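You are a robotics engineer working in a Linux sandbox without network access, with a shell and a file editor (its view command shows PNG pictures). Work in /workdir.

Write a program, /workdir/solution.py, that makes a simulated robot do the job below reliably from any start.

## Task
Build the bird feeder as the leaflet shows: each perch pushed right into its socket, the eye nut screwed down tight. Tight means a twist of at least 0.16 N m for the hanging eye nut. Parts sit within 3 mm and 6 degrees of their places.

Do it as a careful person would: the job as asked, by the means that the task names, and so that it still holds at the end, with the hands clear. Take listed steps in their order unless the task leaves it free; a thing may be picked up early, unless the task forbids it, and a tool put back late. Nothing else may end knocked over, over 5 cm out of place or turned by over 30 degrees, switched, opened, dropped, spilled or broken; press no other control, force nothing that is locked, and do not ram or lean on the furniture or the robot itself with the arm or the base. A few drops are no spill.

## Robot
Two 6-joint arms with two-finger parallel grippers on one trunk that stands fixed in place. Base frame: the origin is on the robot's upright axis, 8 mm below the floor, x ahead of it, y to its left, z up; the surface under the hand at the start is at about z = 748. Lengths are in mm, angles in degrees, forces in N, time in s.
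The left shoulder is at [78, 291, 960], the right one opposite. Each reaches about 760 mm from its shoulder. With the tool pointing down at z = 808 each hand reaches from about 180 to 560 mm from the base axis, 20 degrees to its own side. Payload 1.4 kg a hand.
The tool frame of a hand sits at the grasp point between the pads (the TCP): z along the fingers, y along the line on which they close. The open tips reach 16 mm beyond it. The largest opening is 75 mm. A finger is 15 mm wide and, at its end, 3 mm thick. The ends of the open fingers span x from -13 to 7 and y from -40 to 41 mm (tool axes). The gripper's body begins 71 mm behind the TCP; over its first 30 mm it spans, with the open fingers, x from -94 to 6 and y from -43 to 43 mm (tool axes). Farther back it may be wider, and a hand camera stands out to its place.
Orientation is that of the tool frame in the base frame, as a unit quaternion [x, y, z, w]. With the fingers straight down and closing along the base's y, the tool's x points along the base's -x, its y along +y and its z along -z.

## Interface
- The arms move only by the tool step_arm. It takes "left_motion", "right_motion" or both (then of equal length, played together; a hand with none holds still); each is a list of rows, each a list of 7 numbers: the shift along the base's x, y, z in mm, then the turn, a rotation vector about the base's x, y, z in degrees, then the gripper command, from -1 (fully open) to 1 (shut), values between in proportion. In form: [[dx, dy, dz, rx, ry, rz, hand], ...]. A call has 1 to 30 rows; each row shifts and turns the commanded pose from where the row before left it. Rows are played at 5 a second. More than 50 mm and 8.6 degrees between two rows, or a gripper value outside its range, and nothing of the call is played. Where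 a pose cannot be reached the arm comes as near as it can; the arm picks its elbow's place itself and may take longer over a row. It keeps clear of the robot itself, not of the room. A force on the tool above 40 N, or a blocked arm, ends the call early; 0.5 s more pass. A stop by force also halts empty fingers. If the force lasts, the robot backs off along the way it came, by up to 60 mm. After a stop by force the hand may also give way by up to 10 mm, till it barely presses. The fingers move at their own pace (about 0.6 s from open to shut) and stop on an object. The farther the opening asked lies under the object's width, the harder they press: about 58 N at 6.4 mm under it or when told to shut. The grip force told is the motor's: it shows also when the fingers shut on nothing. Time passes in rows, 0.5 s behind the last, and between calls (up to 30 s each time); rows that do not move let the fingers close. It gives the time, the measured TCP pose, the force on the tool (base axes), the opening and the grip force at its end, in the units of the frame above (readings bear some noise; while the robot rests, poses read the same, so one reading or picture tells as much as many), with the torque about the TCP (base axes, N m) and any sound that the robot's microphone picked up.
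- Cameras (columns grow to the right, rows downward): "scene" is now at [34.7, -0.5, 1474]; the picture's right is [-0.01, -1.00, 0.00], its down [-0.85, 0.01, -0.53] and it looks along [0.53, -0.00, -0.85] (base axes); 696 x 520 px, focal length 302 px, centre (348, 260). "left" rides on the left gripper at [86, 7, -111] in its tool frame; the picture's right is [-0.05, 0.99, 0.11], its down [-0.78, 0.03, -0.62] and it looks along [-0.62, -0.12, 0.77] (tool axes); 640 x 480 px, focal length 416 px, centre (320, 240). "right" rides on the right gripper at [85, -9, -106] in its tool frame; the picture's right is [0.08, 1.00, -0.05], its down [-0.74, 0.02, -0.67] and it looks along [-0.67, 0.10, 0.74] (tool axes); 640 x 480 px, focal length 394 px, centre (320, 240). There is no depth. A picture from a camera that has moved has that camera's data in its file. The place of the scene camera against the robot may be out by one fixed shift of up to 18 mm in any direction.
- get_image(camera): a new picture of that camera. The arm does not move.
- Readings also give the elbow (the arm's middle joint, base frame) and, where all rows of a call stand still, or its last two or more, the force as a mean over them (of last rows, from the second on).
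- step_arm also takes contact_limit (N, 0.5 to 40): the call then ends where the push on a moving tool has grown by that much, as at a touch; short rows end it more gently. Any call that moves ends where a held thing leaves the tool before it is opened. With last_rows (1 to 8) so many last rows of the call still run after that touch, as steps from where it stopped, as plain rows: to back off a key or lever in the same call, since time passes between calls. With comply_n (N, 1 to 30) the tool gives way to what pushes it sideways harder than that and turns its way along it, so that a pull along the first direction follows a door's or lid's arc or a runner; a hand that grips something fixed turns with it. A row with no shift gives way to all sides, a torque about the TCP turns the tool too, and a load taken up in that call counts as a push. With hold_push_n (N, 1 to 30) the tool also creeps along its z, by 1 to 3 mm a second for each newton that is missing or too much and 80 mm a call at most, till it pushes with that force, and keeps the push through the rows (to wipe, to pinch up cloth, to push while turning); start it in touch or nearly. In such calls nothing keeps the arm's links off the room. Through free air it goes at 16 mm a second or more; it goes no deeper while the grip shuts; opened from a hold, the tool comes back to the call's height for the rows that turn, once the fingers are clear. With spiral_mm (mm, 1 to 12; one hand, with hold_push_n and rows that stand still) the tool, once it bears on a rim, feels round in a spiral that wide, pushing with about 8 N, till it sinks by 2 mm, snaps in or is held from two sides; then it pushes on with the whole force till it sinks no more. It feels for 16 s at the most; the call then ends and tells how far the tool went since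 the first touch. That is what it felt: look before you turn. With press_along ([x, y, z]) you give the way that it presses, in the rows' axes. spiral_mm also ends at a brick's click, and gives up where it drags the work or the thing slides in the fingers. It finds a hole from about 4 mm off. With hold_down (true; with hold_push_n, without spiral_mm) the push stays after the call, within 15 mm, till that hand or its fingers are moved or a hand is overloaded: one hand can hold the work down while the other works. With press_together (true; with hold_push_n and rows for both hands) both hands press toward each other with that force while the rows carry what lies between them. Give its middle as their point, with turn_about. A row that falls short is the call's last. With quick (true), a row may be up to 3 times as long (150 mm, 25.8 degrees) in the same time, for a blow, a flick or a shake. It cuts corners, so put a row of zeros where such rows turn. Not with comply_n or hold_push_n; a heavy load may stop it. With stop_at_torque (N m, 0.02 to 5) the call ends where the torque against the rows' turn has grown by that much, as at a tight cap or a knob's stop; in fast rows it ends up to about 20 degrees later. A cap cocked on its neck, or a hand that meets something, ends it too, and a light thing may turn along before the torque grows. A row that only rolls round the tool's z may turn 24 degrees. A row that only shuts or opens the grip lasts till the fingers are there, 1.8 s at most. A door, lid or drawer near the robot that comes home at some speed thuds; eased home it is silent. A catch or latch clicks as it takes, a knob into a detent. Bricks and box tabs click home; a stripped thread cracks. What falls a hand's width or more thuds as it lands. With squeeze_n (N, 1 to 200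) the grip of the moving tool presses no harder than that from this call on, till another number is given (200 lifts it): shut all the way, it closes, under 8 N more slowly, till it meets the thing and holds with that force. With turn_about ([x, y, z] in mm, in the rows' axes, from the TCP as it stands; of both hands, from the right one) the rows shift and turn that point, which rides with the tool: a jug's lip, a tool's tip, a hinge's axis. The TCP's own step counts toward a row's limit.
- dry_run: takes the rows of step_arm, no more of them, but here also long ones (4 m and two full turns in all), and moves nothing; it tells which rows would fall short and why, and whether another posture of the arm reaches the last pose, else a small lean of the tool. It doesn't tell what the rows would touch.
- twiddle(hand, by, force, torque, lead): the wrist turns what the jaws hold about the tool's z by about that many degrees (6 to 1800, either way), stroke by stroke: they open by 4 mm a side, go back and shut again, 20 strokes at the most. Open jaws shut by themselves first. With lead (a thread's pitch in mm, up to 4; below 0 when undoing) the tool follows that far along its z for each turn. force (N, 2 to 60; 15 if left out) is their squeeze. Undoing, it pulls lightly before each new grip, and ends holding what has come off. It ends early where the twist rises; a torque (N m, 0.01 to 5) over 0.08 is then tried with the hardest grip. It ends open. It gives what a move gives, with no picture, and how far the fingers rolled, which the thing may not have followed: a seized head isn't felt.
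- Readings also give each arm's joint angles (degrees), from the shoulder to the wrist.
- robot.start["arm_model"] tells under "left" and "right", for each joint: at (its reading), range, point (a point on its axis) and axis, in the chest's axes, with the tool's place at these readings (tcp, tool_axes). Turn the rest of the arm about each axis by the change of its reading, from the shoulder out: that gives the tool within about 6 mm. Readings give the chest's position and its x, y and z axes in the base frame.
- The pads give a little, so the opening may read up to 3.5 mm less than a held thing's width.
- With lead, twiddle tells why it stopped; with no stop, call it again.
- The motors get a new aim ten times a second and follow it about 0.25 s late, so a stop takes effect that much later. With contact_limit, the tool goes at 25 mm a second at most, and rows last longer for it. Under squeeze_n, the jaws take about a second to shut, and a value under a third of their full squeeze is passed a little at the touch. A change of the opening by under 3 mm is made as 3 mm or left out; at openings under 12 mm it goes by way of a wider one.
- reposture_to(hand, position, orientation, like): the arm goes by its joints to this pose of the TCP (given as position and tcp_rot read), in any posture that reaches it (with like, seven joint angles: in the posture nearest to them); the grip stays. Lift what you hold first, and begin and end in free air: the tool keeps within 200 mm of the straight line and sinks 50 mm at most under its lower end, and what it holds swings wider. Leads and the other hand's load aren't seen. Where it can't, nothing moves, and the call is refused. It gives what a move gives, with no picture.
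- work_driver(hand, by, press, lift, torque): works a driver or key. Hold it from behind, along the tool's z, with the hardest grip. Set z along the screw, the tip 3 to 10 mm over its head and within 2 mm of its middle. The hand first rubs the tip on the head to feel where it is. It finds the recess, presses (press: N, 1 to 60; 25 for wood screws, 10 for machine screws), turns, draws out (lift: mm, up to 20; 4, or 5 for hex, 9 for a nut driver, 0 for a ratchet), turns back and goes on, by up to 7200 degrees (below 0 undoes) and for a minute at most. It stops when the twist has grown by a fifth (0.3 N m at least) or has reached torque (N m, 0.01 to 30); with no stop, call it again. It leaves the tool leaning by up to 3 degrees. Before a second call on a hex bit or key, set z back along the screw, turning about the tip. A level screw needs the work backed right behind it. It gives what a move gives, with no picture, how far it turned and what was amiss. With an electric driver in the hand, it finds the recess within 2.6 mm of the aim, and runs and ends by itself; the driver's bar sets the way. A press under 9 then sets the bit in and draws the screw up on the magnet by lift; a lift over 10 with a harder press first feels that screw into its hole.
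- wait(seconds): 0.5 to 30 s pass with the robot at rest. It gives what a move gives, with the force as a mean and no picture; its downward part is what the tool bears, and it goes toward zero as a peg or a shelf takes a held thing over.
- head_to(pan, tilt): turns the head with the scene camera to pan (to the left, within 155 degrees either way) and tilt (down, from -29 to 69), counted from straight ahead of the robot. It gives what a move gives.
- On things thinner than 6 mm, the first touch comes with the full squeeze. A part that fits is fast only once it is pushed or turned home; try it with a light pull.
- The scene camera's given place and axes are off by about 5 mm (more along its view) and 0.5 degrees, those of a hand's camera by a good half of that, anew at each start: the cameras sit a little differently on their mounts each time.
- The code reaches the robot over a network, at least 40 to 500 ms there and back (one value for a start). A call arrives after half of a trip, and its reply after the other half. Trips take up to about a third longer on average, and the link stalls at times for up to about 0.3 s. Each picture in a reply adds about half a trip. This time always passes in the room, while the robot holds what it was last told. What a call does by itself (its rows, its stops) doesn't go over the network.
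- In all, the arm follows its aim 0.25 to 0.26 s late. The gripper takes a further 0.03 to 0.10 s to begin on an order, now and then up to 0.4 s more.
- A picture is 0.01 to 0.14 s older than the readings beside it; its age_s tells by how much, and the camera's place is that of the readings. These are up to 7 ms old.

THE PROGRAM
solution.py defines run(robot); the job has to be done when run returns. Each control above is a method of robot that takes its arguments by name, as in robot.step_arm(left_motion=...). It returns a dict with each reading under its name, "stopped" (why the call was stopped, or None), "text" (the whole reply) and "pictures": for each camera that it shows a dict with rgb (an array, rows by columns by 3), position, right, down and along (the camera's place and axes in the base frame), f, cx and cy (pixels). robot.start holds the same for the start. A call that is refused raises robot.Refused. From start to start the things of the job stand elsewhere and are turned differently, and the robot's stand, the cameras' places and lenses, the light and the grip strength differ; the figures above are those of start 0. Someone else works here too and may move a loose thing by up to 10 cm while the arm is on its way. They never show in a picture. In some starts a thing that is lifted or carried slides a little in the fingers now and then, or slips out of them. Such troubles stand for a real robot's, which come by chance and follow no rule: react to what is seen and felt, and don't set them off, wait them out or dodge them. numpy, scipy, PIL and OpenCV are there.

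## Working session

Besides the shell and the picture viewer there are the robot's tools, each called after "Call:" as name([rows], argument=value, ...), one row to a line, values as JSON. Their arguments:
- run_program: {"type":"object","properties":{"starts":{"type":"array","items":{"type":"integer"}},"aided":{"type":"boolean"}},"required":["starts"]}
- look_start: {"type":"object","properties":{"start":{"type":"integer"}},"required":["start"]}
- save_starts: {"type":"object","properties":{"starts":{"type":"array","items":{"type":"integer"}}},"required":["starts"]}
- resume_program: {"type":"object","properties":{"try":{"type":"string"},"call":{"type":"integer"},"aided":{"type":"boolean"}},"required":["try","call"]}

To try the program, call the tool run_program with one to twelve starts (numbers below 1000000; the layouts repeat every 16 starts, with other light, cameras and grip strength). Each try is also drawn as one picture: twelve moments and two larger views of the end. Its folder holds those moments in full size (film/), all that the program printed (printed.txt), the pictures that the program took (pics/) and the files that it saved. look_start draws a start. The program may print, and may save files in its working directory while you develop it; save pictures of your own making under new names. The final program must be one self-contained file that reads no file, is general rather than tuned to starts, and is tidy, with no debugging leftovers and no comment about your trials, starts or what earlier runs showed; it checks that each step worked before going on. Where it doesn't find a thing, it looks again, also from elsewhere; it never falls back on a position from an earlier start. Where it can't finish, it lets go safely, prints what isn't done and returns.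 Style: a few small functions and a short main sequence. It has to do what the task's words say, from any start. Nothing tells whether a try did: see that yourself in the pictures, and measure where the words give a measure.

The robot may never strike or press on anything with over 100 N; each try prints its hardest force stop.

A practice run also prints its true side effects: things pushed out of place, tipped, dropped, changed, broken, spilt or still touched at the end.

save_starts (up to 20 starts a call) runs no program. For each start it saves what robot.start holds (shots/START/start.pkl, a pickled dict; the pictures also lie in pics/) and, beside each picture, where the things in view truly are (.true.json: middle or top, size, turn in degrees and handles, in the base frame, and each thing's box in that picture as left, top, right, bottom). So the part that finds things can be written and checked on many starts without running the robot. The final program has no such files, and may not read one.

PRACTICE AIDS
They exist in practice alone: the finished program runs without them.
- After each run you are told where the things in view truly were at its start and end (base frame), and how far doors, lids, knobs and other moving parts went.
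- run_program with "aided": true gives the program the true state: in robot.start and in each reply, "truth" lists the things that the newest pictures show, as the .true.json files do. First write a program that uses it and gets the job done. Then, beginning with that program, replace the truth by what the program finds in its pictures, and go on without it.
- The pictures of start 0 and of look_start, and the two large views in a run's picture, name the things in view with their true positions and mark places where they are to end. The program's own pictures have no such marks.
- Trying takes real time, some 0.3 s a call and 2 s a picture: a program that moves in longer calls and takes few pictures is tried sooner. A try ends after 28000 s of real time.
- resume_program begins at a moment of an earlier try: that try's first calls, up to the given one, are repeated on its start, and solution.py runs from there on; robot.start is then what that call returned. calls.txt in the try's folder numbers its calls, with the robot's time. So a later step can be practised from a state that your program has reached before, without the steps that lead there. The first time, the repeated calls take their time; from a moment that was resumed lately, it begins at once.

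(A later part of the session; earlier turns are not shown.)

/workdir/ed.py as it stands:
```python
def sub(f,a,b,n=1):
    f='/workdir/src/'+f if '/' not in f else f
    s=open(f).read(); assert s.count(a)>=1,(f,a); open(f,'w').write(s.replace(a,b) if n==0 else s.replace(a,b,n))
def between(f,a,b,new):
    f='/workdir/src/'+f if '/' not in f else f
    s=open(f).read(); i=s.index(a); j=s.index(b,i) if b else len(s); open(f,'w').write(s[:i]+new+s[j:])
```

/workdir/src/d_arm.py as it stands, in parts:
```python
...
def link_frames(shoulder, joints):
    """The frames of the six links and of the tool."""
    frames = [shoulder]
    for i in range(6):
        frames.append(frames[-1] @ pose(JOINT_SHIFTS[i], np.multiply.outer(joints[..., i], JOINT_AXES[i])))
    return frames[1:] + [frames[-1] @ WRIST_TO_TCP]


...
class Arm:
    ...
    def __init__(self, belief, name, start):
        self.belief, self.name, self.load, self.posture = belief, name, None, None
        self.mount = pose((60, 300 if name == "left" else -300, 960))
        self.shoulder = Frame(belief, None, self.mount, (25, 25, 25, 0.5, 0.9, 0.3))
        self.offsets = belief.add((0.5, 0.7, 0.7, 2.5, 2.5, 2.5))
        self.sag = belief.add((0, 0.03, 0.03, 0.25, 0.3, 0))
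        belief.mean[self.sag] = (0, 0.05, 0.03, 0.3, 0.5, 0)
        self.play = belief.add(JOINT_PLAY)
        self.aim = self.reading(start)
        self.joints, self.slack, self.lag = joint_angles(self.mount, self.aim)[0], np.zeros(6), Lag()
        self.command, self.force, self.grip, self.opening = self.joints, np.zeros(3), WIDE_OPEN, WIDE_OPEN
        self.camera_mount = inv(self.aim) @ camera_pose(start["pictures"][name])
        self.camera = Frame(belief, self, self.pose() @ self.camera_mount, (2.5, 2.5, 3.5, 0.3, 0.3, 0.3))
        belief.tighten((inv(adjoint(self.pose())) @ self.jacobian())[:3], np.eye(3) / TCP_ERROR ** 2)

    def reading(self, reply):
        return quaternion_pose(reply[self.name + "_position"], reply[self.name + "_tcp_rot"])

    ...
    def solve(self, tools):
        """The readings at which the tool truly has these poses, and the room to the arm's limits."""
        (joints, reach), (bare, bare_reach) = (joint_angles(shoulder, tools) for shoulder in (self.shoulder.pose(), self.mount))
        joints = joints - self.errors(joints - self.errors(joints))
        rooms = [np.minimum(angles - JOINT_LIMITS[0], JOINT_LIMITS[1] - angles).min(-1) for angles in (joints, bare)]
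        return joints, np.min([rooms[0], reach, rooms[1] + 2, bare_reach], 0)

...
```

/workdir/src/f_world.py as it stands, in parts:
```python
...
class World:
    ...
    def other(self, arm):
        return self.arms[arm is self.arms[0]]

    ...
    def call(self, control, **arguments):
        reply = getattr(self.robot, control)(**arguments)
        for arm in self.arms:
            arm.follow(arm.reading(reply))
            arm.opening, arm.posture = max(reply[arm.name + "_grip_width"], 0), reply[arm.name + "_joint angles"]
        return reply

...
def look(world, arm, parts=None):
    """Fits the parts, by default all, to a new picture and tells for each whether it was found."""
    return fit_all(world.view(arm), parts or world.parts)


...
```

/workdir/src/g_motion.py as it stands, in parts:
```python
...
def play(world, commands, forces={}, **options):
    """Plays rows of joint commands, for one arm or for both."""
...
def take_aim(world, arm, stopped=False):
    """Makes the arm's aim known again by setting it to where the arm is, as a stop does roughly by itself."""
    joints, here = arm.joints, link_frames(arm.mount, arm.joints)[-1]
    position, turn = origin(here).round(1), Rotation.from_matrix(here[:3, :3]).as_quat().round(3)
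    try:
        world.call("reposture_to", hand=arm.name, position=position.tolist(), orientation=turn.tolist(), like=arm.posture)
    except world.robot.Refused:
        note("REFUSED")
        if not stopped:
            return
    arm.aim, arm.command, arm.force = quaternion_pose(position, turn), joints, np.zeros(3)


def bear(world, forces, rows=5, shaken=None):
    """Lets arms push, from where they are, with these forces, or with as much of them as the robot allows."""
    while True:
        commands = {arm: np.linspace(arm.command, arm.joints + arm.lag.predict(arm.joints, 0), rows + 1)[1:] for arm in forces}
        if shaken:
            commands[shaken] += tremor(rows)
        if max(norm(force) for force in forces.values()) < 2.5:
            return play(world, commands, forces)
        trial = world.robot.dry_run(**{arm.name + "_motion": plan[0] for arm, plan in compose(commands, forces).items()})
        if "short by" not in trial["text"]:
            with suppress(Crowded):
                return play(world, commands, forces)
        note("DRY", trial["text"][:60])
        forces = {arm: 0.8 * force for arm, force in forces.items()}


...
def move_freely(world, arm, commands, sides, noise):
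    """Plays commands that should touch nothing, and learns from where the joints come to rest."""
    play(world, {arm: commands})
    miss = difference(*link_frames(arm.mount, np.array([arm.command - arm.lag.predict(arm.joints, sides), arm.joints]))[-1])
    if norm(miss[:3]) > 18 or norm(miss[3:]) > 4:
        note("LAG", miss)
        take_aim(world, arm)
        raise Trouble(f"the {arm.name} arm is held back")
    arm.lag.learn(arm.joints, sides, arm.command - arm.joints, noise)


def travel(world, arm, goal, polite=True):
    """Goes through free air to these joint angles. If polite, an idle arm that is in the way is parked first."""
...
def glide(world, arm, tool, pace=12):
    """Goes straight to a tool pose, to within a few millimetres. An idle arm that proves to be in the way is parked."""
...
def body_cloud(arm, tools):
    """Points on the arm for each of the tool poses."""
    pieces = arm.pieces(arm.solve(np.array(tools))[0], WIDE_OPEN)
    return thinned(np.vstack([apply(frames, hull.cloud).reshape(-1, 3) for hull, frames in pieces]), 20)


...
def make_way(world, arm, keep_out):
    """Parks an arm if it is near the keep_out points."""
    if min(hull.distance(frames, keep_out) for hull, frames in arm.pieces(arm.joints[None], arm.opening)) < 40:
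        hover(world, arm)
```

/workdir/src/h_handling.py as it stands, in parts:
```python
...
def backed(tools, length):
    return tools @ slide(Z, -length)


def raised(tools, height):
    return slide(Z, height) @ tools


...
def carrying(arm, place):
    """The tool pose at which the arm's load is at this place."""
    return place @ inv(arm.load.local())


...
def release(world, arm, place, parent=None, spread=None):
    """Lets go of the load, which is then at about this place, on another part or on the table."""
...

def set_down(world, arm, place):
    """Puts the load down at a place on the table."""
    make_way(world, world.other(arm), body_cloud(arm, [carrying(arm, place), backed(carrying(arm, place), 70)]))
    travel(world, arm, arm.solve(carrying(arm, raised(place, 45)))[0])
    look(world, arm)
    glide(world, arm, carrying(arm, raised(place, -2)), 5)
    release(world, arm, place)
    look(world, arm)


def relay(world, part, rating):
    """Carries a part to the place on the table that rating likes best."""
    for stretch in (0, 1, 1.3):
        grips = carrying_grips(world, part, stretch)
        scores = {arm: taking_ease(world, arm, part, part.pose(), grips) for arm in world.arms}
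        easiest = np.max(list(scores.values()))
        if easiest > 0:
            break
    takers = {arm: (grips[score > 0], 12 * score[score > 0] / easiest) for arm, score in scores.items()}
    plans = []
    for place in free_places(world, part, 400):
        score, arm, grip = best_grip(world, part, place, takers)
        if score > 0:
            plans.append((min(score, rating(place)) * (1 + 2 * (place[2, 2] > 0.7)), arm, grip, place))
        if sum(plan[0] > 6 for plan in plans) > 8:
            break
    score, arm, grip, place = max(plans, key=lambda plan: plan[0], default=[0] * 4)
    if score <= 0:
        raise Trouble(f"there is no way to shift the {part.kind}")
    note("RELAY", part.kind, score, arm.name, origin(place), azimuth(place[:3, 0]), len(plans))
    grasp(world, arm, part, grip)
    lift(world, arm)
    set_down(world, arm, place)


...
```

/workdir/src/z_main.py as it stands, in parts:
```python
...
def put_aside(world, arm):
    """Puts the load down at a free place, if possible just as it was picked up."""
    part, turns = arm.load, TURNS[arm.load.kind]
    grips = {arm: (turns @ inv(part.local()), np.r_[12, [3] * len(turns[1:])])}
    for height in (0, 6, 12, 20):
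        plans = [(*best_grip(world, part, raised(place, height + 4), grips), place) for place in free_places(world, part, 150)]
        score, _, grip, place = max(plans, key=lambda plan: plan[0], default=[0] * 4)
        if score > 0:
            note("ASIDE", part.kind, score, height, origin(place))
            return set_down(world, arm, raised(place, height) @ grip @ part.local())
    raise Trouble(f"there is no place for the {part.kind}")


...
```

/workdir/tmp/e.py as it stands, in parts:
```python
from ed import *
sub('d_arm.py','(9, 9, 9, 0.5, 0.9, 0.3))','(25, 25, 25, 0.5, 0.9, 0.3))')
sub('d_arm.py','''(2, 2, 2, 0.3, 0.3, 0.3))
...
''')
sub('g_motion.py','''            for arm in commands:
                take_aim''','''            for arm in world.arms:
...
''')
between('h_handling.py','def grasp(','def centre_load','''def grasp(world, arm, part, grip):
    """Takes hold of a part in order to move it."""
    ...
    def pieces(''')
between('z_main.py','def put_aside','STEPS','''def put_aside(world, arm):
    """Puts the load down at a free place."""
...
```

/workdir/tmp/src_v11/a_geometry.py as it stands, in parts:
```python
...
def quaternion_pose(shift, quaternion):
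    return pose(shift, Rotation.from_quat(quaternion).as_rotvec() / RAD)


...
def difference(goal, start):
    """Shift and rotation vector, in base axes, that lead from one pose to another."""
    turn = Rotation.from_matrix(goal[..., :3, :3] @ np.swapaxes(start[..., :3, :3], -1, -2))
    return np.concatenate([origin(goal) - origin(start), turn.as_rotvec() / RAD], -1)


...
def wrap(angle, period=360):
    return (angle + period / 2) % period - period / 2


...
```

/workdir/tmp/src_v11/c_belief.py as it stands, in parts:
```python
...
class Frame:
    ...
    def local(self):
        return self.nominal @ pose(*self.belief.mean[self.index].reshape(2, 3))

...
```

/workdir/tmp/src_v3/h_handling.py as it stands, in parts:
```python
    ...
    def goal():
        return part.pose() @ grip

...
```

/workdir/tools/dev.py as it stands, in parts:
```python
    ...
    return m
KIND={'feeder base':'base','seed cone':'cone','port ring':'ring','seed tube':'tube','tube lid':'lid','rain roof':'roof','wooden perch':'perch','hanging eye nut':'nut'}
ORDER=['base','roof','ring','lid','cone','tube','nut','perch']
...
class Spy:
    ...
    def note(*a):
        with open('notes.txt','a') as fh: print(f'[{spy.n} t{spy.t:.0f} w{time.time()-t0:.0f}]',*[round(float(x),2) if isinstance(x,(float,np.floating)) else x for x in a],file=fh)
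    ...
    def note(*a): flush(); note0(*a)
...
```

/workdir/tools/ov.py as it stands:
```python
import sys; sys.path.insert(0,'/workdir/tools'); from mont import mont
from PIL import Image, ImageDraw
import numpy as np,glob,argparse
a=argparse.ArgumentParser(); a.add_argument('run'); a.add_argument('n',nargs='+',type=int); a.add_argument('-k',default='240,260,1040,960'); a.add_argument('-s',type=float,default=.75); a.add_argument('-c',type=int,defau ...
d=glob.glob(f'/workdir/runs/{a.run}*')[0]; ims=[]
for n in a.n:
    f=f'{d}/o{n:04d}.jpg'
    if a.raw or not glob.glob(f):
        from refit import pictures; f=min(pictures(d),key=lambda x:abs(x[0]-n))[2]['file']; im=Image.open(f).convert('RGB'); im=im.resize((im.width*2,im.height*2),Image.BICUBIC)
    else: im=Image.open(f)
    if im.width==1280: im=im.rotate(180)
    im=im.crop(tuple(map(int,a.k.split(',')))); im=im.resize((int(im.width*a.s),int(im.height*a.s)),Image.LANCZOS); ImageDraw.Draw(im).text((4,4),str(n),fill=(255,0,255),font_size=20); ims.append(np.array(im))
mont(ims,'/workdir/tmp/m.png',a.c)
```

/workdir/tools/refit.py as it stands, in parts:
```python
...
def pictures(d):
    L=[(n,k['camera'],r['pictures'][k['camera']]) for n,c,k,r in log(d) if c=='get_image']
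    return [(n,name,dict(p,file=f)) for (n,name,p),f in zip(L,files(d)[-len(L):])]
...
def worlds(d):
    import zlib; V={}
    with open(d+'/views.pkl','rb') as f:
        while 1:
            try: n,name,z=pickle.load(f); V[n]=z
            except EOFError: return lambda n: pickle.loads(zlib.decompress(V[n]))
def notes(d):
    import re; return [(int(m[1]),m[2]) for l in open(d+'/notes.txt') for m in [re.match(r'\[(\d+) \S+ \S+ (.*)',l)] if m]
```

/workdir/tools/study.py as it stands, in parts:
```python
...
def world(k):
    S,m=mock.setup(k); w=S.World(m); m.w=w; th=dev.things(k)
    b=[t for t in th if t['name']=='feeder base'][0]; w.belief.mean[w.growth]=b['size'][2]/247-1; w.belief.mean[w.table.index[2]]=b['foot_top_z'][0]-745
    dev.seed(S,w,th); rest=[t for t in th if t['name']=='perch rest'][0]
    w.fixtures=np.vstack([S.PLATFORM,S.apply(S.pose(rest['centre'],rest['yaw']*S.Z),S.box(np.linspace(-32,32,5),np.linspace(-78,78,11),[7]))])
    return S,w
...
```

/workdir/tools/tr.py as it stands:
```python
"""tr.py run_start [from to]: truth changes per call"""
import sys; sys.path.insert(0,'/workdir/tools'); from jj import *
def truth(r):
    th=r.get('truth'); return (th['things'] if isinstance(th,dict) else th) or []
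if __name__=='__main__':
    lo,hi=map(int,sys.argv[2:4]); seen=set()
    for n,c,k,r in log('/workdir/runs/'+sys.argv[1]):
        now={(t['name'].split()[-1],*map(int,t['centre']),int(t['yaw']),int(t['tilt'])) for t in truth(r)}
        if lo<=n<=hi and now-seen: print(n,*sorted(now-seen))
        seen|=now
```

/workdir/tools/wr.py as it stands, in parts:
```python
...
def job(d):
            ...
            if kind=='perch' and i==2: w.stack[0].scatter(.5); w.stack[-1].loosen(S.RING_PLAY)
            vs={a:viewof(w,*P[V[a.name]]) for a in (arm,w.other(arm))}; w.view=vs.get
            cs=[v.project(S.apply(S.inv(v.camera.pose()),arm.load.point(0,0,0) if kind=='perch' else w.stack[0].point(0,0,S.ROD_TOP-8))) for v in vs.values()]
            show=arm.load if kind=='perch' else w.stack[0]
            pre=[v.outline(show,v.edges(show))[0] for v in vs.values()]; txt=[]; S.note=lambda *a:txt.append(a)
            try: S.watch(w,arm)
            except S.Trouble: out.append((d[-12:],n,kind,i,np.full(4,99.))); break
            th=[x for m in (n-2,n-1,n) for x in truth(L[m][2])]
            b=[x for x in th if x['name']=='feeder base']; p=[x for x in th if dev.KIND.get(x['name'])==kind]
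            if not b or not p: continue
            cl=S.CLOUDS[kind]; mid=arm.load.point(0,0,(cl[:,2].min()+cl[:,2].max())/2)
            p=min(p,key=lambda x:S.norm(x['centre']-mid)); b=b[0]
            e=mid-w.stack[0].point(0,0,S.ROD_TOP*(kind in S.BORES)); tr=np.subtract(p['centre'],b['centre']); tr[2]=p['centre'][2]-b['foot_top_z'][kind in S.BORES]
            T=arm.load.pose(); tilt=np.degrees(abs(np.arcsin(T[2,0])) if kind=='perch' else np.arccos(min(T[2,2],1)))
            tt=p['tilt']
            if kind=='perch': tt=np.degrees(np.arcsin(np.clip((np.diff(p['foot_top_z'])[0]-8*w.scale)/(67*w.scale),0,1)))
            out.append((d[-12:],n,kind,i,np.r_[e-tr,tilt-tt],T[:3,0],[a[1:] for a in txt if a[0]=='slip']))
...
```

```bash
cd /workdir && export OMP_NUM_THREADS=1 PYTHONPATH=$PYTHONPATH:/workdir && python tools/jj.py 045 121 right 664 706 | cut -c1-140; python tools/tr.py 045_start121 660 710 | cut -c1-250; python tools/ov.py 045_start121 666 672 685 693 -k 0,0,1280,960 -s 0.5 -c 2
```

```text
665 26 -50.73 25.42 -0.49 40.28 -28.45 71.63 | -50.78 23.31  3.25 37.26 -28.80 71.93 |  0.05  2.11 -3.75  3.02  0.35 -0.30
667 18  3.01  3.91  1.90 -8.14 -0.27  4.36 |  2.82  2.50  5.87 -11.55 -0.88  5.10 |  0.19  1.41 -3.97  3.41  0.61 -0.74
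668 14  0.46  1.81 -4.18  3.87  0.64 -0.82 |  0.22  0.40 -0.44  0.49  0.07 -0.32 |  0.24  1.41 -3.73  3.39  0.57 -0.51
669 14  0.26  1.64 -3.91  3.70  0.67 -0.59 | -0.07  0.38 -0.31  0.79 -0.00 -0.11 |  0.33  1.26 -3.60  2.92  0.67 -0.48
670 14  0.28  1.34 -3.77  3.18  0.71 -0.52 |  0.04  0.12  0.00 -0.01  0.07  0.09 |  0.24  1.23 -3.77  3.19  0.64 -0.61
671 14  0.29  1.29 -3.93  3.40  0.71 -0.60 |  0.05 -0.09 -0.24  0.25  0.07 -0.18 |  0.24  1.37 -3.69  3.15  0.64 -0.42
673 15  1.46  3.54 -2.44 -0.83  0.46  1.34 |  1.00  1.87  1.11 -4.13 -0.56  1.78 |  0.46  1.67 -3.55  3.30  1.03 -0.44
674 14  0.53  1.75 -3.67  3.45  0.96 -0.45 |  0.25  0.09 -0.34  0.23  0.18  0.18 |  0.28  1.65 -3.33  3.22  0.78 -0.63
675 14  0.29  1.72 -3.43  3.37  0.91 -0.65 | -0.06  0.12 -0.05  0.29 -0.25 -0.25 |  0.35  1.59 -3.38  3.08  1.16 -0.39
676 14  0.31  1.64 -3.48  3.22  1.10 -0.44 | -0.05  0.03 -0.05  0.10 -0.07  0.19 |  0.36  1.62 -3.43  3.12  1.18 -0.62
677 14  0.32  1.66 -3.53  3.25  1.23 -0.62 | -0.04 -0.00 -0.10  0.18  0.11 -0.06 |  0.36  1.66 -3.43  3.07  1.13 -0.57
678 3  0.16  1.36 -1.97  2.26  0.78 -0.36 | -0.20 -0.10  0.52 -0.77 -0.54 -0.06 |  0.36  1.46 -2.50  3.03  1.32 -0.30
679 2  0.36  1.46 -2.50  3.03  1.32 -0.30 |  0.04  0.07 -0.10  0.18  0.05  0.01 |  0.31  1.40 -2.40  2.84  1.27 -0.31
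680 7 -4.62 -4.96 -7.90 16.24  1.77 -5.91 | -4.77 -5.86 -3.52 12.75  0.72 -5.00 |  0.15  0.90 -4.38  3.48  1.05 -0.90
681 5  0.15  1.23 -1.85  2.06  0.70 -0.31 | -0.02 -0.02  1.48 -0.60 -0.00  0.17 |  0.17  1.25 -3.33  2.66  0.70 -0.49
683 17 -65.92 -65.37 12.46 18.09 30.60 -72.87 | -67.95 -64.73 12.95 18.23 28.40 -74.33 |  2.03 -0.63 -0.49 -0.14  2.20  1.46
691 2  2.45 -0.70 -0.28 -0.90  2.25  2.07 | -0.06 -0.09  0.04 -0.13  0.11 -0.15 |  2.51 -0.61 -0.33 -0.77  2.14  2.22
692 22 69.22 68.35 -21.90 -12.47 -27.48 71.06 | 68.75 65.95 -18.27 -15.25 -27.92 71.19 |  0.47  2.40 -3.64  2.78  0.44 -0.13
694 18  3.34  3.75  3.49 -8.91 -0.12  5.75 |  3.15  2.48  6.94 -11.97 -0.66  6.39 |  0.19  1.27 -3.45  3.06  0.55 -0.64
695 14  0.21  2.06 -3.81  3.55  0.71 -0.74 |  0.03  0.85 -0.26  0.30  0.22 -0.03 |  0.19  1.21 -3.56  3.25  0.48 -0.71
696 14  0.20  1.26 -3.86  3.60  0.67 -0.82 |  0.03  0.04 -0.29  0.64  0.15 -0.33 |  0.18  1.22 -3.58  2.96  0.52 -0.49
697 14  0.19  1.24 -3.82  3.23  0.56 -0.55 | -0.06 -0.21  0.08 -0.28 -0.06  0.05 |  0.24  1.45 -3.89  3.51  0.62 -0.60
698 14  0.21  1.50 -4.05  3.70  0.61 -0.59 | -0.06  0.26 -0.03  0.26 -0.10  0.06 |  0.26  1.25 -4.02  3.44  0.71 -0.66
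700 15  1.53  3.03 -2.12 -1.30  0.47  1.93 |  0.68  1.15  1.03 -3.53 -0.37  2.20 |  0.85  1.87 -3.15  2.23  0.85 -0.27
701 14  0.98  1.96 -3.26  2.32  0.85 -0.26 |  0.24 -0.15  0.32 -1.02 -0.08  0.37 |  0.75  2.12 -3.58  3.35  0.93 -0.63
702 14  0.79  2.25 -3.71  3.49  0.98 -0.66 |  0.04  0.29 -0.53  0.61 -0.05 -0.07 |  0.75  1.96 -3.18  2.88  1.03 -0.59
703 14  0.79  2.02 -3.28  3.01  1.08 -0.65 |  0.08 -0.11  0.21 -0.33 -0.00 -0.19 |  0.72  2.13 -3.49  3.34  1.08 -0.45
704 14  0.74  2.21 -3.61  3.48  1.13 -0.46 | -0.13  0.16 -0.01 -0.11 -0.43  0.18 |  0.87  2.05 -3.60  3.59  1.56 -0.64
705 2  0.29  2.23 -1.62  1.58  2.13 -0.31 | -0.22 -0.03  0.27 -0.36 -0.41 -0.03 |  0.51  2.26 -1.89  1.95  2.54 -0.28
706 2  0.51  2.26 -1.89  1.95  2.54 -0.28 |  0.03 -0.34  0.85 -0.31 -1.36  0.32 |  0.48  2.60 -2.74  2.25  3.90 -0.60
661 ('roof', 608, -67, 961, -97, 0)
706 ('nut', 455, -366, 755, -22, 104)
708 ('nut', 449, -363, 792, -20, 108)
709 ('nut', 607, -64, 1199, 96, 20)
710 ('nut', 609, -60, 1034, 99, 3)
```

View /workdir/tmp/m.png

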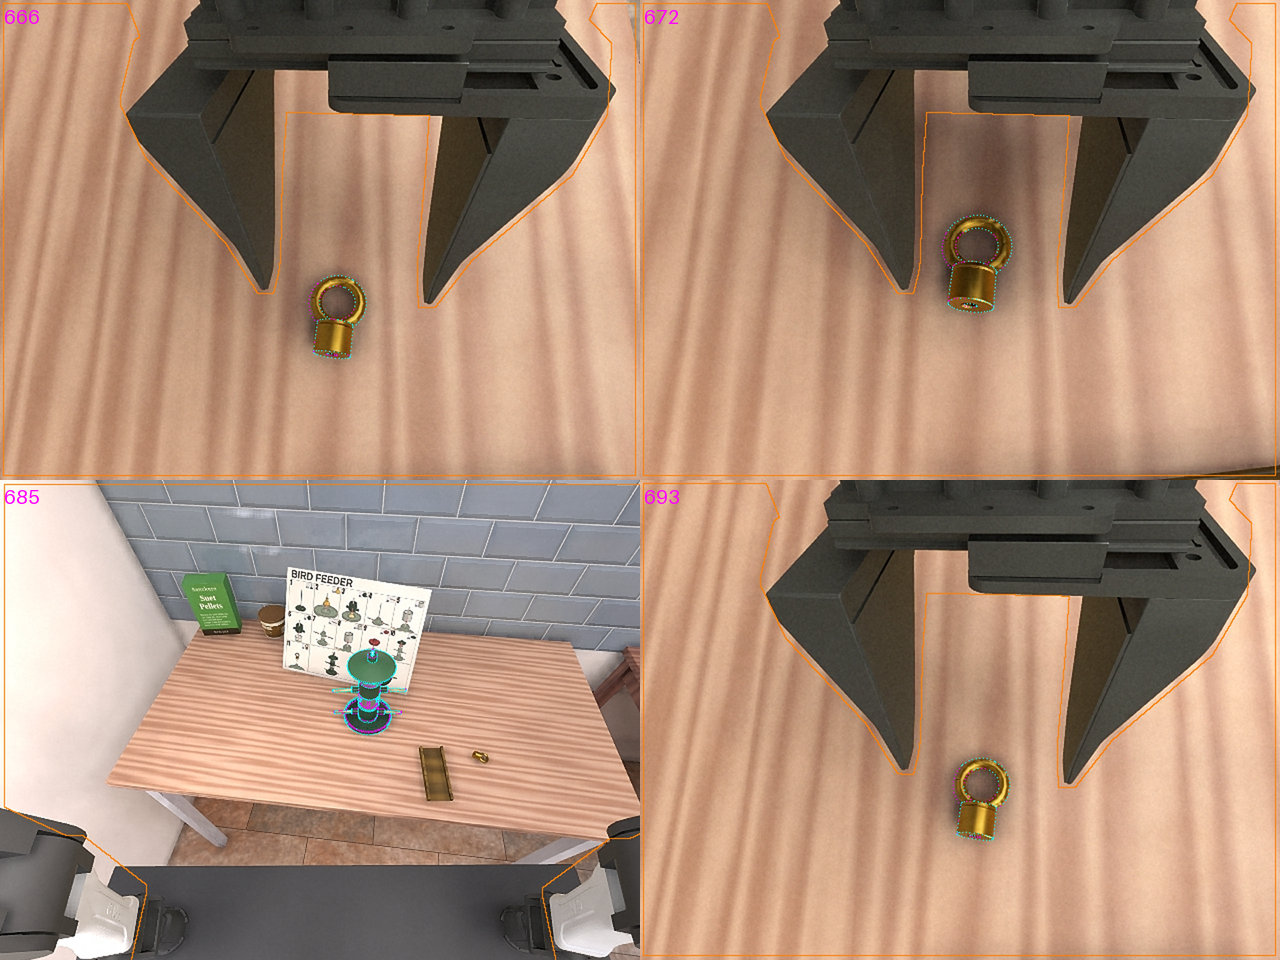

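```bash
cd /workdir && export OMP_NUM_THREADS=1 PYTHONPATH=$PYTHONPATH:/workdir && cat > tmp/e11.py <<'E'
import sys; sys.path.insert(0,'/workdir/tools'); from refit import *
d='/workdir/runs/045_start'+sys.argv[1]; W=worlds(d); lo,hi=map(int,sys.argv[2:4])
for n,c,k,r in log(d):
    if lo<=n<=hi and 'left_position' in r: print(n,c,[(a[0],len(b),np.sum(b,0)[:3].round(1)) for a,b in k.items() if 'motion' in a],r['left_position'],r['right_position'],r['left_contact_force'],r['right_contact_force'])
    elif lo<=n<=hi: print(n,c,r['text'][:150])
for n,_,_ in pictures(d):
    if lo-20<n<hi+60:
        w=W(n); print(n,*[S.difference(a.aim,S.link_frames(a.mount,a.joints)[-1]).round(1) for a in w.arms])
E
python tmp/e11.py 121 258 270 | cut -c1-220 | head -40
```

```text
258 get_image taken
259 dry_run every row is in reach
260 step_arm [('l', 3, array([ -2.3, -12.3,   5.1])), ('r', 3, array([-36.9,   5.2, -43.2]))] [608.6, 21.5, 770.2] [614.6, -68.9, 780.5] [-4.5, 2.5, 0.2] [1.4, -1.5, 5.8]
261 step_arm [('l', 5, array([ -2.4, -15.5,  -7.9]))] [608.3, 6.6, 770.2] [614.5, -68.9, 780.5] [-5.6, 4.7, 1.1] [-0.5, -2.5, 5.9]
262 dry_run every row is in reach
263 step_arm [('l', 20, array([-20.1, -65.3,  37.5])), ('r', 20, array([-51.9,  38.9, -26.5]))] [609.8, 7.2, 769.8] [616.8, -69.0, 781.9] [-0.5, 1.5, 1.1] [0.5, -0.2, 0.4]
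264 dry_run left hand would fall short: row 19 (row 19: the arm would meet the other arm; short by 7.0 mm and 1.0 degrees; another posture of the arm reaches the 
265 dry_run every row is in reach
266 step_arm [('l', 20, array([-12.4, -51.5,  24.3])), ('r', 20, array([-53. ,  29.6, -45.1]))] [608.5, 3.8, 770.5] [613.5, -67.5, 780.4] [-5.4, 10.1, 2.6] [-4.6, -8.6, 9.1]
267 step_arm [('l', 5, array([ 12.4,  47.6, -21.2])), ('r', 5, array([ 50.8, -27.7,  45.4]))] [609.2, 6.9, 770.3] [616.7, -69.9, 782.0] [1.2, -0.6, -0.2] [3.8, 0.2, -0.1]
268 step_arm [('l', 3, array([ 0.4,  3.2, -0.7]))] [609.2, 7.3, 770.3] [616.5, -69.7, 781.8] [1.1, -0.7, 0.4] [2.0, 0.2, -0.6]
269 step_arm [('l', 2, array([0., 0., 0.]))] [611.5, 5.4, 773.5] [616.3, -69.5, 781.8] [-0.8, 0.3, -0.7] [0.9, -0.3, -0.3]
270 step_arm [('l', 7, array([-24.8,  46. ,  53.6]))] [584.8, 47.9, 821.6] [616.3, -69.4, 781.8] [4.8, -2.5, -1.5] [1.4, -0.3, 0.3]
240 [ 1.1  0.5  2.6  0.2 -0.3 -0.1] [ 0.3  0.8  1.2  0.1 -0.1 -0. ]
241 [ 1.1  0.5  2.6  0.2 -0.3 -0.1] [ 0.8  0.4  1.5  0.1 -0.3 -0. ]
244 [ 1.7 -0.6  2.8  0.  -0.4 -0. ] [ 0.3  0.8  1.2  0.  -0.3 -0.1]
245 [ 1.7 -0.6  2.8  0.  -0.4 -0. ] [ 0.9  0.3  1.5  0.1 -0.3 -0.1]
248 [ 0.5  0.4  1.6  0.1 -0.2  0.1] [ 0.3  0.8  1.2  0.1 -0.1 -0. ]
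249 [ 0.5  0.4  1.6  0.1 -0.2  0.1] [ 0.9  0.4  1.5  0.1 -0.3 -0.1]
252 [ 0.8 -0.   0.8  0.1 -0.3 -0.2] [ 0.3  0.8  1.2  0.  -0.3 -0.1]
253 [ 0.8 -0.   0.8  0.1 -0.3 -0.2] [ 0.9  0.4  1.5  0.1 -0.3 -0.1]
257 [ 0.7 -1.5  2.4 -0.1 -0.3 -0.2] [ 0.4  0.7  1.2  0.1 -0.3 -0.2]
258 [ 0.7 -1.5  2.4 -0.1 -0.3 -0.2] [ 0.9  0.3  1.5  0.1 -0.3 -0.1]
275 [0.9 3.4 4.2 0.  0.4 0.5] [ 5.9 -2.6  9.2  0.  -2.1 -0.6]
278 [ 1.4  3.   2.3 -0.5  0.1 -0.4] [ 4.2 -1.3 -0.3 -1.5 -0.6 -1.1]
282 [ 1.4  3.   2.3 -0.5  0.1 -0.4] [ 5.7 -2.   3.6 -0.7 -1.  -0.9]
289 [ 1.8  4.3  0.5 -1.   0.4  0.4] [ 3.8 -1.5  4.5 -0.6  1.1  0.2]
291 [ 1.7  4.3  0.5 -1.   0.4  0.4] [ 3.8 -1.5  4.5 -0.6  1.1  0.2]
293 [ 1.7  4.3  0.5 -1.   0.4  0.4] [ 3.8 -1.5  4.5 -0.6  1.1  0.2]
297 [ 1.9  4.5  0.5 -0.9  0.5  0.4] [ 5.3  1.7  0.   1.  -1.4 -0.3]
301 [ 1.8  4.5  0.5 -0.9  0.5  0.4] [ 5.1 -1.5  4.8  0.5 -1.  -0.8]
307 [ 3.8  1.1 -3.2  0.9 -0.2 -0.2] [ 5.5 -0.5 -2.  -0.6 -0.7 -0.8]
308 [ 3.6  1.9 -3.7  1.   0.  -0.1] [ 5.5 -0.5 -2.  -0.6 -0.7 -0.8]
316 [ 3.4  1.8 -3.4  0.9  0.  -0.1] [ 5.5 -2.1 -2.3 -0.8 -1.1 -0.8]
317 [ 3.1  1.6 -3.7  1.   0.1 -0.1] [ 5.5 -2.1 -2.3 -0.8 -1.1 -0.8]
323 [ 3.3  1.8 -3.4  0.9  0.  -0.1] [ 8.8 -1.3  8.1 -0.3 -2.1 -0.9]
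324 [ 3.1  1.6 -3.7  1.   0.1 -0.1] [ 8.8 -1.3  8.1 -0.3 -2.1 -0.9]
327 [ 3.4  1.8 -3.4  0.9  0.  -0.1] [ 7.7 -1.8  6.4 -0.2 -1.7 -0.9]
328 [ 3.1  1.6 -3.7  1.   0.1 -0.1] [ 7.7 -1.8  6.4 -0.2 -1.7 -0.9]
```

```bash
cd /workdir && export OMP_NUM_THREADS=1 PYTHONPATH=$PYTHONPATH:/workdir && python - <<'E'
from ed import *
between('g_motion.py','    try:\n        world.call("reposture_to"','def bear','''    arm.aimless = True
    with suppress(world.robot.Refused):
        world.call("reposture_to", hand=arm.name, position=position.tolist(), orientation=turn.tolist(), like=arm.posture)
        arm.aimless = False
    note("REFUSED" if arm.aimless else "aimed", arm.name)
    if stopped or not arm.aimless:
        arm.aim, arm.command, arm.force = quaternion_pose(position, turn), joints, np.zeros(3)


''')
sub('g_motion.py','''    play(world, {arm: commands})
    miss =''','''    play(world, {arm: commands})
    if arm.aimless:
        return take_aim(world, arm)
    miss =''')
sub('d_arm.py',"        self.aim = self.reading(start)\n","        self.aim, self.aimless = self.reading(start), False\n")
E
tools/n.sh 045 139 160 176 200 ; python tools/ov.py 045_start139 166 168 171 174 -k 320,360,960,840 -s 1 -c 2
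```

```text
166 look161 right base:.98/6! tube:.61/5 tube:.69/23 perch:.85/1 ring:.47/8!
166 look166 right base:.97/10 tube:.63/7 tube:.81/2 perch:.70/5 ring:.68/6
166 PERCH 0 0.96 right
166 FETCH perch 2.3 right 95.5 42.27
169 look168 right base:.92/4 tube:.56/19 tube:.58/1 perch:.98/24 perch:.85/2 ring:.64/6 ring:.74/35!
169 settle [-0.22 2.96 2.02 0.3 -0.26 0.2 ]
170 settle [ 0.79 0.28 0.94 0.12 -0.17 0.16]
172 look171 right perch:.81/11
172 settle [ 0.85 0.03 0.59 -0.12 0.01 -0.21]
173 grip perch 0.0 [ 0.36 0.22 -0.67 -0.1 0.02 -0.21]
176 TROUBLE the jaws missed the perch
```

View /workdir/tmp/m.png

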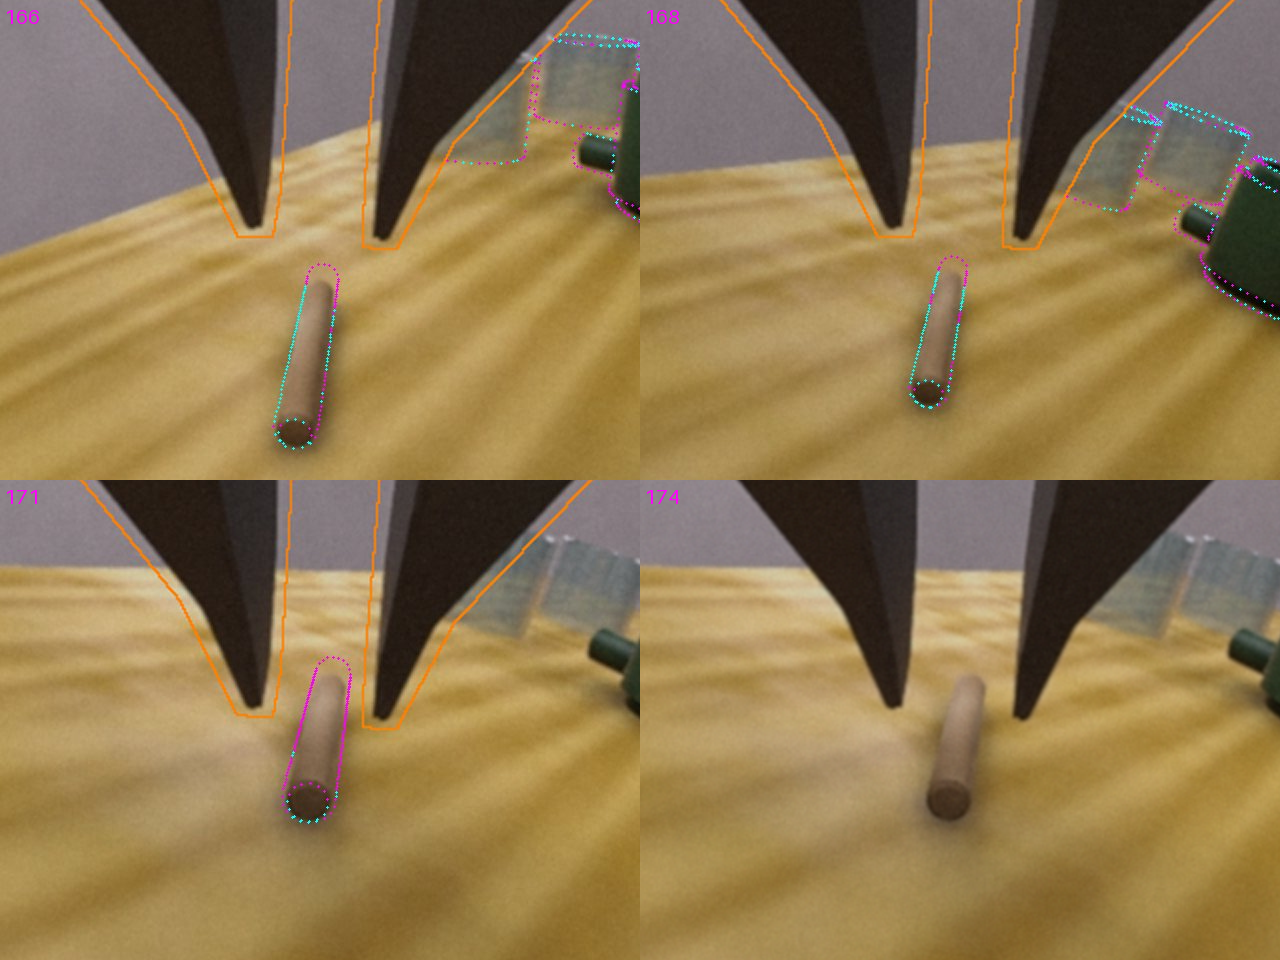

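```bash
cd /workdir && export OMP_NUM_THREADS=1 PYTHONPATH=$PYTHONPATH:/workdir && python - <<'E'
from ed import *
between('h_handling.py','def set_down','def relay','''def set_down(world, arm, place, gap=0):
    """Puts the load down on the table, letting go of it at a place that is this gap above it."""
    make_way(world, world.other(arm), body_cloud(arm, [carrying(arm, place), backed(carrying(arm, place), 70)]))
    travel(world, arm, arm.solve(carrying(arm, raised(place, 45)))[0])
    look(world, arm)
    glide(world, arm, carrying(arm, raised(place, -2)), 5)
    release(world, arm, raised(place, -gap))
    look(world, arm)


''')
sub('z_main.py','''            return set_down(world, arm, raised(place, height) @ grip @ part.local())
''','''            goal = raised(place, height) @ grip @ part.local()
            return set_down(world, arm, goal, goal[2, 3] - place[2, 3])
''')
E
cat > tmp/e12.py <<'E'
import sys; sys.path.insert(0,'/workdir/tools'); from refit import *
from tr import truth
for d in sorted(glob.glob('/workdir/runs/045_*')):
    N=notes(d); T={}; cur={}; W=worlds(d); P=[n for n,_,_ in pictures(d)]
    for n,c,k,r in log(d):
        for t in truth(r): cur[t['name']]=t
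        if 'hanging eye nut' in cur and 'feeder base' in cur: T[n]=cur['hanging eye nut']['yaw'],cur['feeder base']['yaw']
    out=[]
    for n,t in N:
        if t.startswith('STROKE'):
            w=W(max(m for m in P if m<n)); first=[float(x) for x in [u for m,u in N if u.startswith('STROKES')][-1][9:].strip(' ]\n').split()]; first=first[1] if first[0]>first[2] else first[3]
            b,o=map(float,t.split()[1:]); out.append('%s%.0f/%.0f/%.0f'%('' if o<15 else '[%.1f]'%(o/w.scale),S.wrap(first-b-T[n-1][0],180),S.wrap(T[n][0]-T[n-1][0]),S.wrap(T[n][1]-T[n-1][1])))
    print(d[-3:],' '.join(out).replace('-0','0'))
E
python tmp/e12.py
```

```text
Traceback (most recent call last):
  File "/workdir/tmp/e12.py", line 12, in <module>
    b,o=map(float,t.split()[1:]); out.append('%s%.0f/%.0f/%.0f'%('' if o<15 else '[%.1f]'%(o/w.scale),S.wrap(first-b-T[n-1][0],180),S.wrap(T[n][0]-T[n-1][0]),S.wrap(T[n][1]-T[n-1][1])))
    ^^^
ValueError: could not convert string to float: '[12.31'
```

```bash
cd /workdir && export OMP_NUM_THREADS=1 PYTHONPATH=$PYTHONPATH:/workdir && sed -i "s/if t.startswith('STROKE')/if t.startswith('STROKE ')/" tmp/e12.py && python tmp/e12.py
```

```text
114 [29.3]-2/0/0 -6/-5/0 [29.7]-1/-1/0 [29.3]-1/-1/0 [30.1]-1/0/0 -4/-4/0 [29.7]-2/-1/0 -5/-4/0 [29.7]-1/0/0 [29.3]-1/-2/0 0/-1/0 [28.6]-1/-4/0 [29.0]0/-1/0 43/-34/0
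121 [29.6]-4/0/0 -6/-4/0 [29.8]-4/0/0 -10/-9/0 [29.8]-4/0/0 -8/-6/0 [29.6]-3/0/0 -6/-4/0 [29.4]-3/-1/0 -5/-3/0 [29.6]-3/0/0 -6/-4/0 [29.4]-2/0/0 -6/-4/0 [29.6]-1/0/0 -6/-5/0 [29.6]-4/-1/0 -6/-5/0 [29.6]-2/0/0 -5/-2/-1 [29.3]-2/0/0
123 [29.7]-2/0/0 -5/-4/0 [29.7]-1/0/0 -5/-5/0 [29.7]-1/0/0 -6/-6/0 [29.7]-1/0/0 -5/-4/0 [29.7]-1/0/0 -4/-5/0 [29.7]-4/0/0 -6/-6/0 [29.7]-1/0/0 -5/-6/0 [29.7]-1/0/0 -4/-4/0 [29.4]0/0/0 -3/-2/-1
125 [29.8]-2/0/0 -5/-4/0 [29.8]-4/0/0 -3/-2/0 [30.2]-6/0/0 -9/-9/0 [30.2]-5/0/0 -7/-6/0 [30.2]-6/0/0 -8/-7/0 [30.5]-8/0/0 -7/-6/0 [30.2]-9/0/0 -7/-5/0 [30.2]-5/-1/0 -6/-4/0 [29.8]-6/0/0 -7/-4/-2
130 [29.5]0/-1/0 -2/-2/0 [29.8]-1/0/0 -2/-2/0 [29.8]0/0/0 [29.5]0/-1/0 [29.8]0/0/0 0/-1/0 [29.8]-1/0/0 -1/-1/0 [29.8]-1/0/0 -2/-2/0 [29.5]-1/1/0
132 [29.9]-4/0/0 -2/-1/0 [29.9]-1/0/0 [29.7]-1/-1/0 -3/-2/0 [29.7]-1/0/0 0/1/0 [29.9]-2/0/0 -2/-2/0 [29.6]-1/-1/0 -1/0/0 [29.7]-1/0/0 0/1/0 [29.7]-2/0/0 -1/-1/0 [29.4]-1/0/0
136 [29.7]0/0/0 [29.7]-1/0/0 [29.7]0/-3/0 0/0/0 [29.7]1/0/0 [30.3]1/0/0 -11/-11/0 [29.7]1/0/0 0/0/0 [29.7]1/0/0 [29.7]1/0/0 [30.3]-2/0/0 [29.7]-3/0/0 35/-43/-1
137 [29.7]-3/0/0 -7/-7/0 [29.7]-1/0/0 -5/-5/0 [29.3]0/0/0 -4/-3/0 [29.7]0/0/0 -1/0/0 [29.7]0/0/0 -5/-5/0 [29.3]-1/-2/0 [29.7]0/0/0 1/0/0 [29.3]0/-2/0 -1/0/0 [29.3]0/0/0 [29.3]0/-1/0 -3/-1/0 [29.7]-2/0/0 -35/67/36
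139 [30.3]89/1/0 -14/-13/0 [29.6]1/0/0 1/0/0 [29.6]1/0/0 1/0/0 [29.4]0/0/0 -4/-4/0 [29.4]0/0/0 -5/-6/0 [29.6]0/0/0 [30.0]1/0/0 -7/-7/0 [28.9]0/-1/0 [28.7]0/-1/0
140 0/0/0 [29.8]-1/0/0 -6/-6/0 [29.8]-1/0/0 -6/-6/0 [29.8]-2/-1/0 -5/-5/0 [29.8]-1/0/0 [29.6]0/0/0 -6/-6/0 [29.8]-3/0/0 -6/-6/0 [29.8]-2/0/0 -6/-6/0 [29.6]-1/0/0 -7/-8/0 [29.2]0/0/0
142 [19.1]5/-41/0 0/0/0 [29.6]0/-1/0 -5/-4/0 [29.6]0/0/0 0/0/0 [29.6]0/0/0 [29.6]1/0/0 -3/-3/0 [29.6]1/0/0 [30.2]1/0/0 -7/-6/0 [29.3]1/0/0
143 [29.9]-3/0/0 -7/-6/0 [29.8]-2/0/0 -4/-3/0 [29.8]-1/-1/0 -3/-1/0 [30.1]-1/0/0 -7/-6/0 [30.1]-2/0/0 [30.1]-1/0/0 [30.1]-2/0/0 -8/-7/0 [29.8]-1/0/0
```

```bash
cd /workdir && cat src/k_nut.py && wc -l src/*.py
```

```text
# ---------------------------------------------------------------- the eye nut

ROOF_TOP, EYE_OPENING, STROKE, NUT_PRESS, TIGHT = 35.4, 50, 102, 17, 0.16


def on_eye(foot, heading):
    """Tool poses that have the eye of a nut with this foot between the jaws."""
    return pose(foot) @ crossing(heading, 76, 30, 15)


def plan_strokes(world, foot):
    """Score, arm and first heading for the easiest clockwise stroke."""
    headings, plans = np.arange(-180, 180, 6), []
    for arm in world.arms:
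        stages = placing_poses([np.eye(4)], on_eye(foot, headings))
        scores = ease(world, arm, stages, scenery(world, *world.stack[len(SEATS) - 1:]), EYE_OPENING)
        scores = np.min([np.roll(scores, shift) for shift in range(STROKE // 6 + 1)], 0)
        plans.append((scores.max(), arm, headings[scores.argmax()]))
    note("STROKES", np.array([plan[::2] for plan in plans]).ravel())
    return max(plans, key=lambda plan: plan[0])


def is_tight(twists):
    """Whether the last readings exceed the twist asked for beyond doubt; the early ones show the joints' friction."""
    excess = np.sort(twists[-8:]) - np.clip(np.median(twists[:max(len(twists) - 8, 4)]), 0.05, 0.14)
    return excess.sum() > 8 * TIGHT or excess[-3:].sum() > 3 * (TIGHT + 0.13)


def firm_stroke(world, arm, start, end, twists):
    """Turns in short steps and reads the twist after each. The push keeps the base from turning along.

    Jaws that ride over the eye's rim are turned back, since they would snap shut and whirl the feeder round."""
    width, foot = arm.opening, origin(world.stack[-1].pose())
    bear(world, {arm: -NUT_PRESS * Z})
    for heading in np.linspace(start, end, int((start - end) / 7) + 2)[1:]:
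        reply = glide(world, arm, on_eye(foot, heading))
        width = max(width, arm.opening)
        note("twist", heading, arm.twist(reply), arm.opening, reply[arm.name + "_torque"][2], np.array(reply[arm.name + "_contact_force"]))
        if 15 < arm.opening < width - 0.75:
            glide(world, arm, on_eye(foot, heading + np.arccos(1 - (width - arm.opening) / 26) / RAD))
            break
        twists.append(arm.twist(reply))
        if is_tight(twists):
            break
    bear(world, {arm: 0})


def stroke(world, arm, first, twists):
    """Turns the eye by one stroke, gripping its faces or else its rim; with twists, firmly.

    The jaws come at the rim a little late, so that it can only slip forward."""
    nut = world.stack[-1]
    behind = (first - azimuth(nut.pose()[:3, 0])) % 180
    start = first - (behind if behind < 94 else max(behind - STROKE, 0))
    settle(world, arm, on_eye(origin(nut.pose()), start))
    with suppress(Slip):
        set_jaws(world, arm, 0, squeeze_n=20 if twists is None else 200)
        note("STROKE", behind, arm.opening)
        if arm.opening > 3 and twists is None:
            bear(world, {arm: -1.5 * Z}, 1)
            glide(world, arm, on_eye(origin(nut.pose()), first - STROKE))
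            bear(world, {arm: 0}, 1)
        elif arm.opening > 3:
            firm_stroke(world, arm, start, first - STROKE, twists)
    yaw = azimuth(arm.pose()[:3, 2]) - STROKE * (arm.opening > 15)
    nut.put(world.stack[0], pose(nut.point(0, 0, -0.25), yaw * Z), (0.3, 0.3, 0.5, 0.2, 0.2, 2 if arm.opening > 3 else 30))
    set_jaws(world, arm, EYE_OPENING)


def nut_gap(world):
    """Measures how far the nut stands over the roof."""
    base, roof, nut = world.stack[0], *world.stack[-2:]
    if not seek([world.view(eye) for eye in world.arms], [roof, nut], base.scatter, (1, 8)):
        raise Trouble("the nut is not where it was")
    note("gap", nut.point(0, 0, 0)[2] - roof.point(0, 0, ROOF_TOP)[2])
    return nut.point(0, 0, 0)[2] - roof.point(0, 0, ROOF_TOP)[2]


def screw_down(world):
    """Runs the nut down in light strokes and tightens it in firm ones."""
    foot = origin(world.stack[-1].pose())
    score, arm, first = plan_strokes(world, foot)
    if score <= 0:
        raise Trouble("the nut is out of reach")
    arm.grip, twists = EYE_OPENING, []
    tools = on_eye(foot, first - STROKE * np.array([0.3, 0, 1, 0.5]))
    attend(world, arm, foot, [*backed(tools, 70), *tools])
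    for _ in range(20):
        if nut_gap(world) < 1.3:
            break
        stroke(world, arm, first, None)
    for _ in range(9):
        stroke(world, arm, first, twists)
        if nut_gap(world) < 1.6 and twists and is_tight(twists):
            with suppress(Trouble):
                glide(world, arm, backed(arm.pose(), 70))
            return
    raise Trouble("the nut does not get tight")

   118 src/a_geometry.py
   143 src/b_shapes.py
   102 src/c_belief.py
   165 src/d_arm.py
   233 src/e_vision.py
    99 src/f_world.py
   298 src/g_motion.py
   356 src/h_handling.py
   106 src/i_stack.py
   259 src/j_perch.py
    99 src/k_nut.py
   195 src/l_detect.py
    62 src/m_survey.py
   105 src/z_main.py
  2340 total
```

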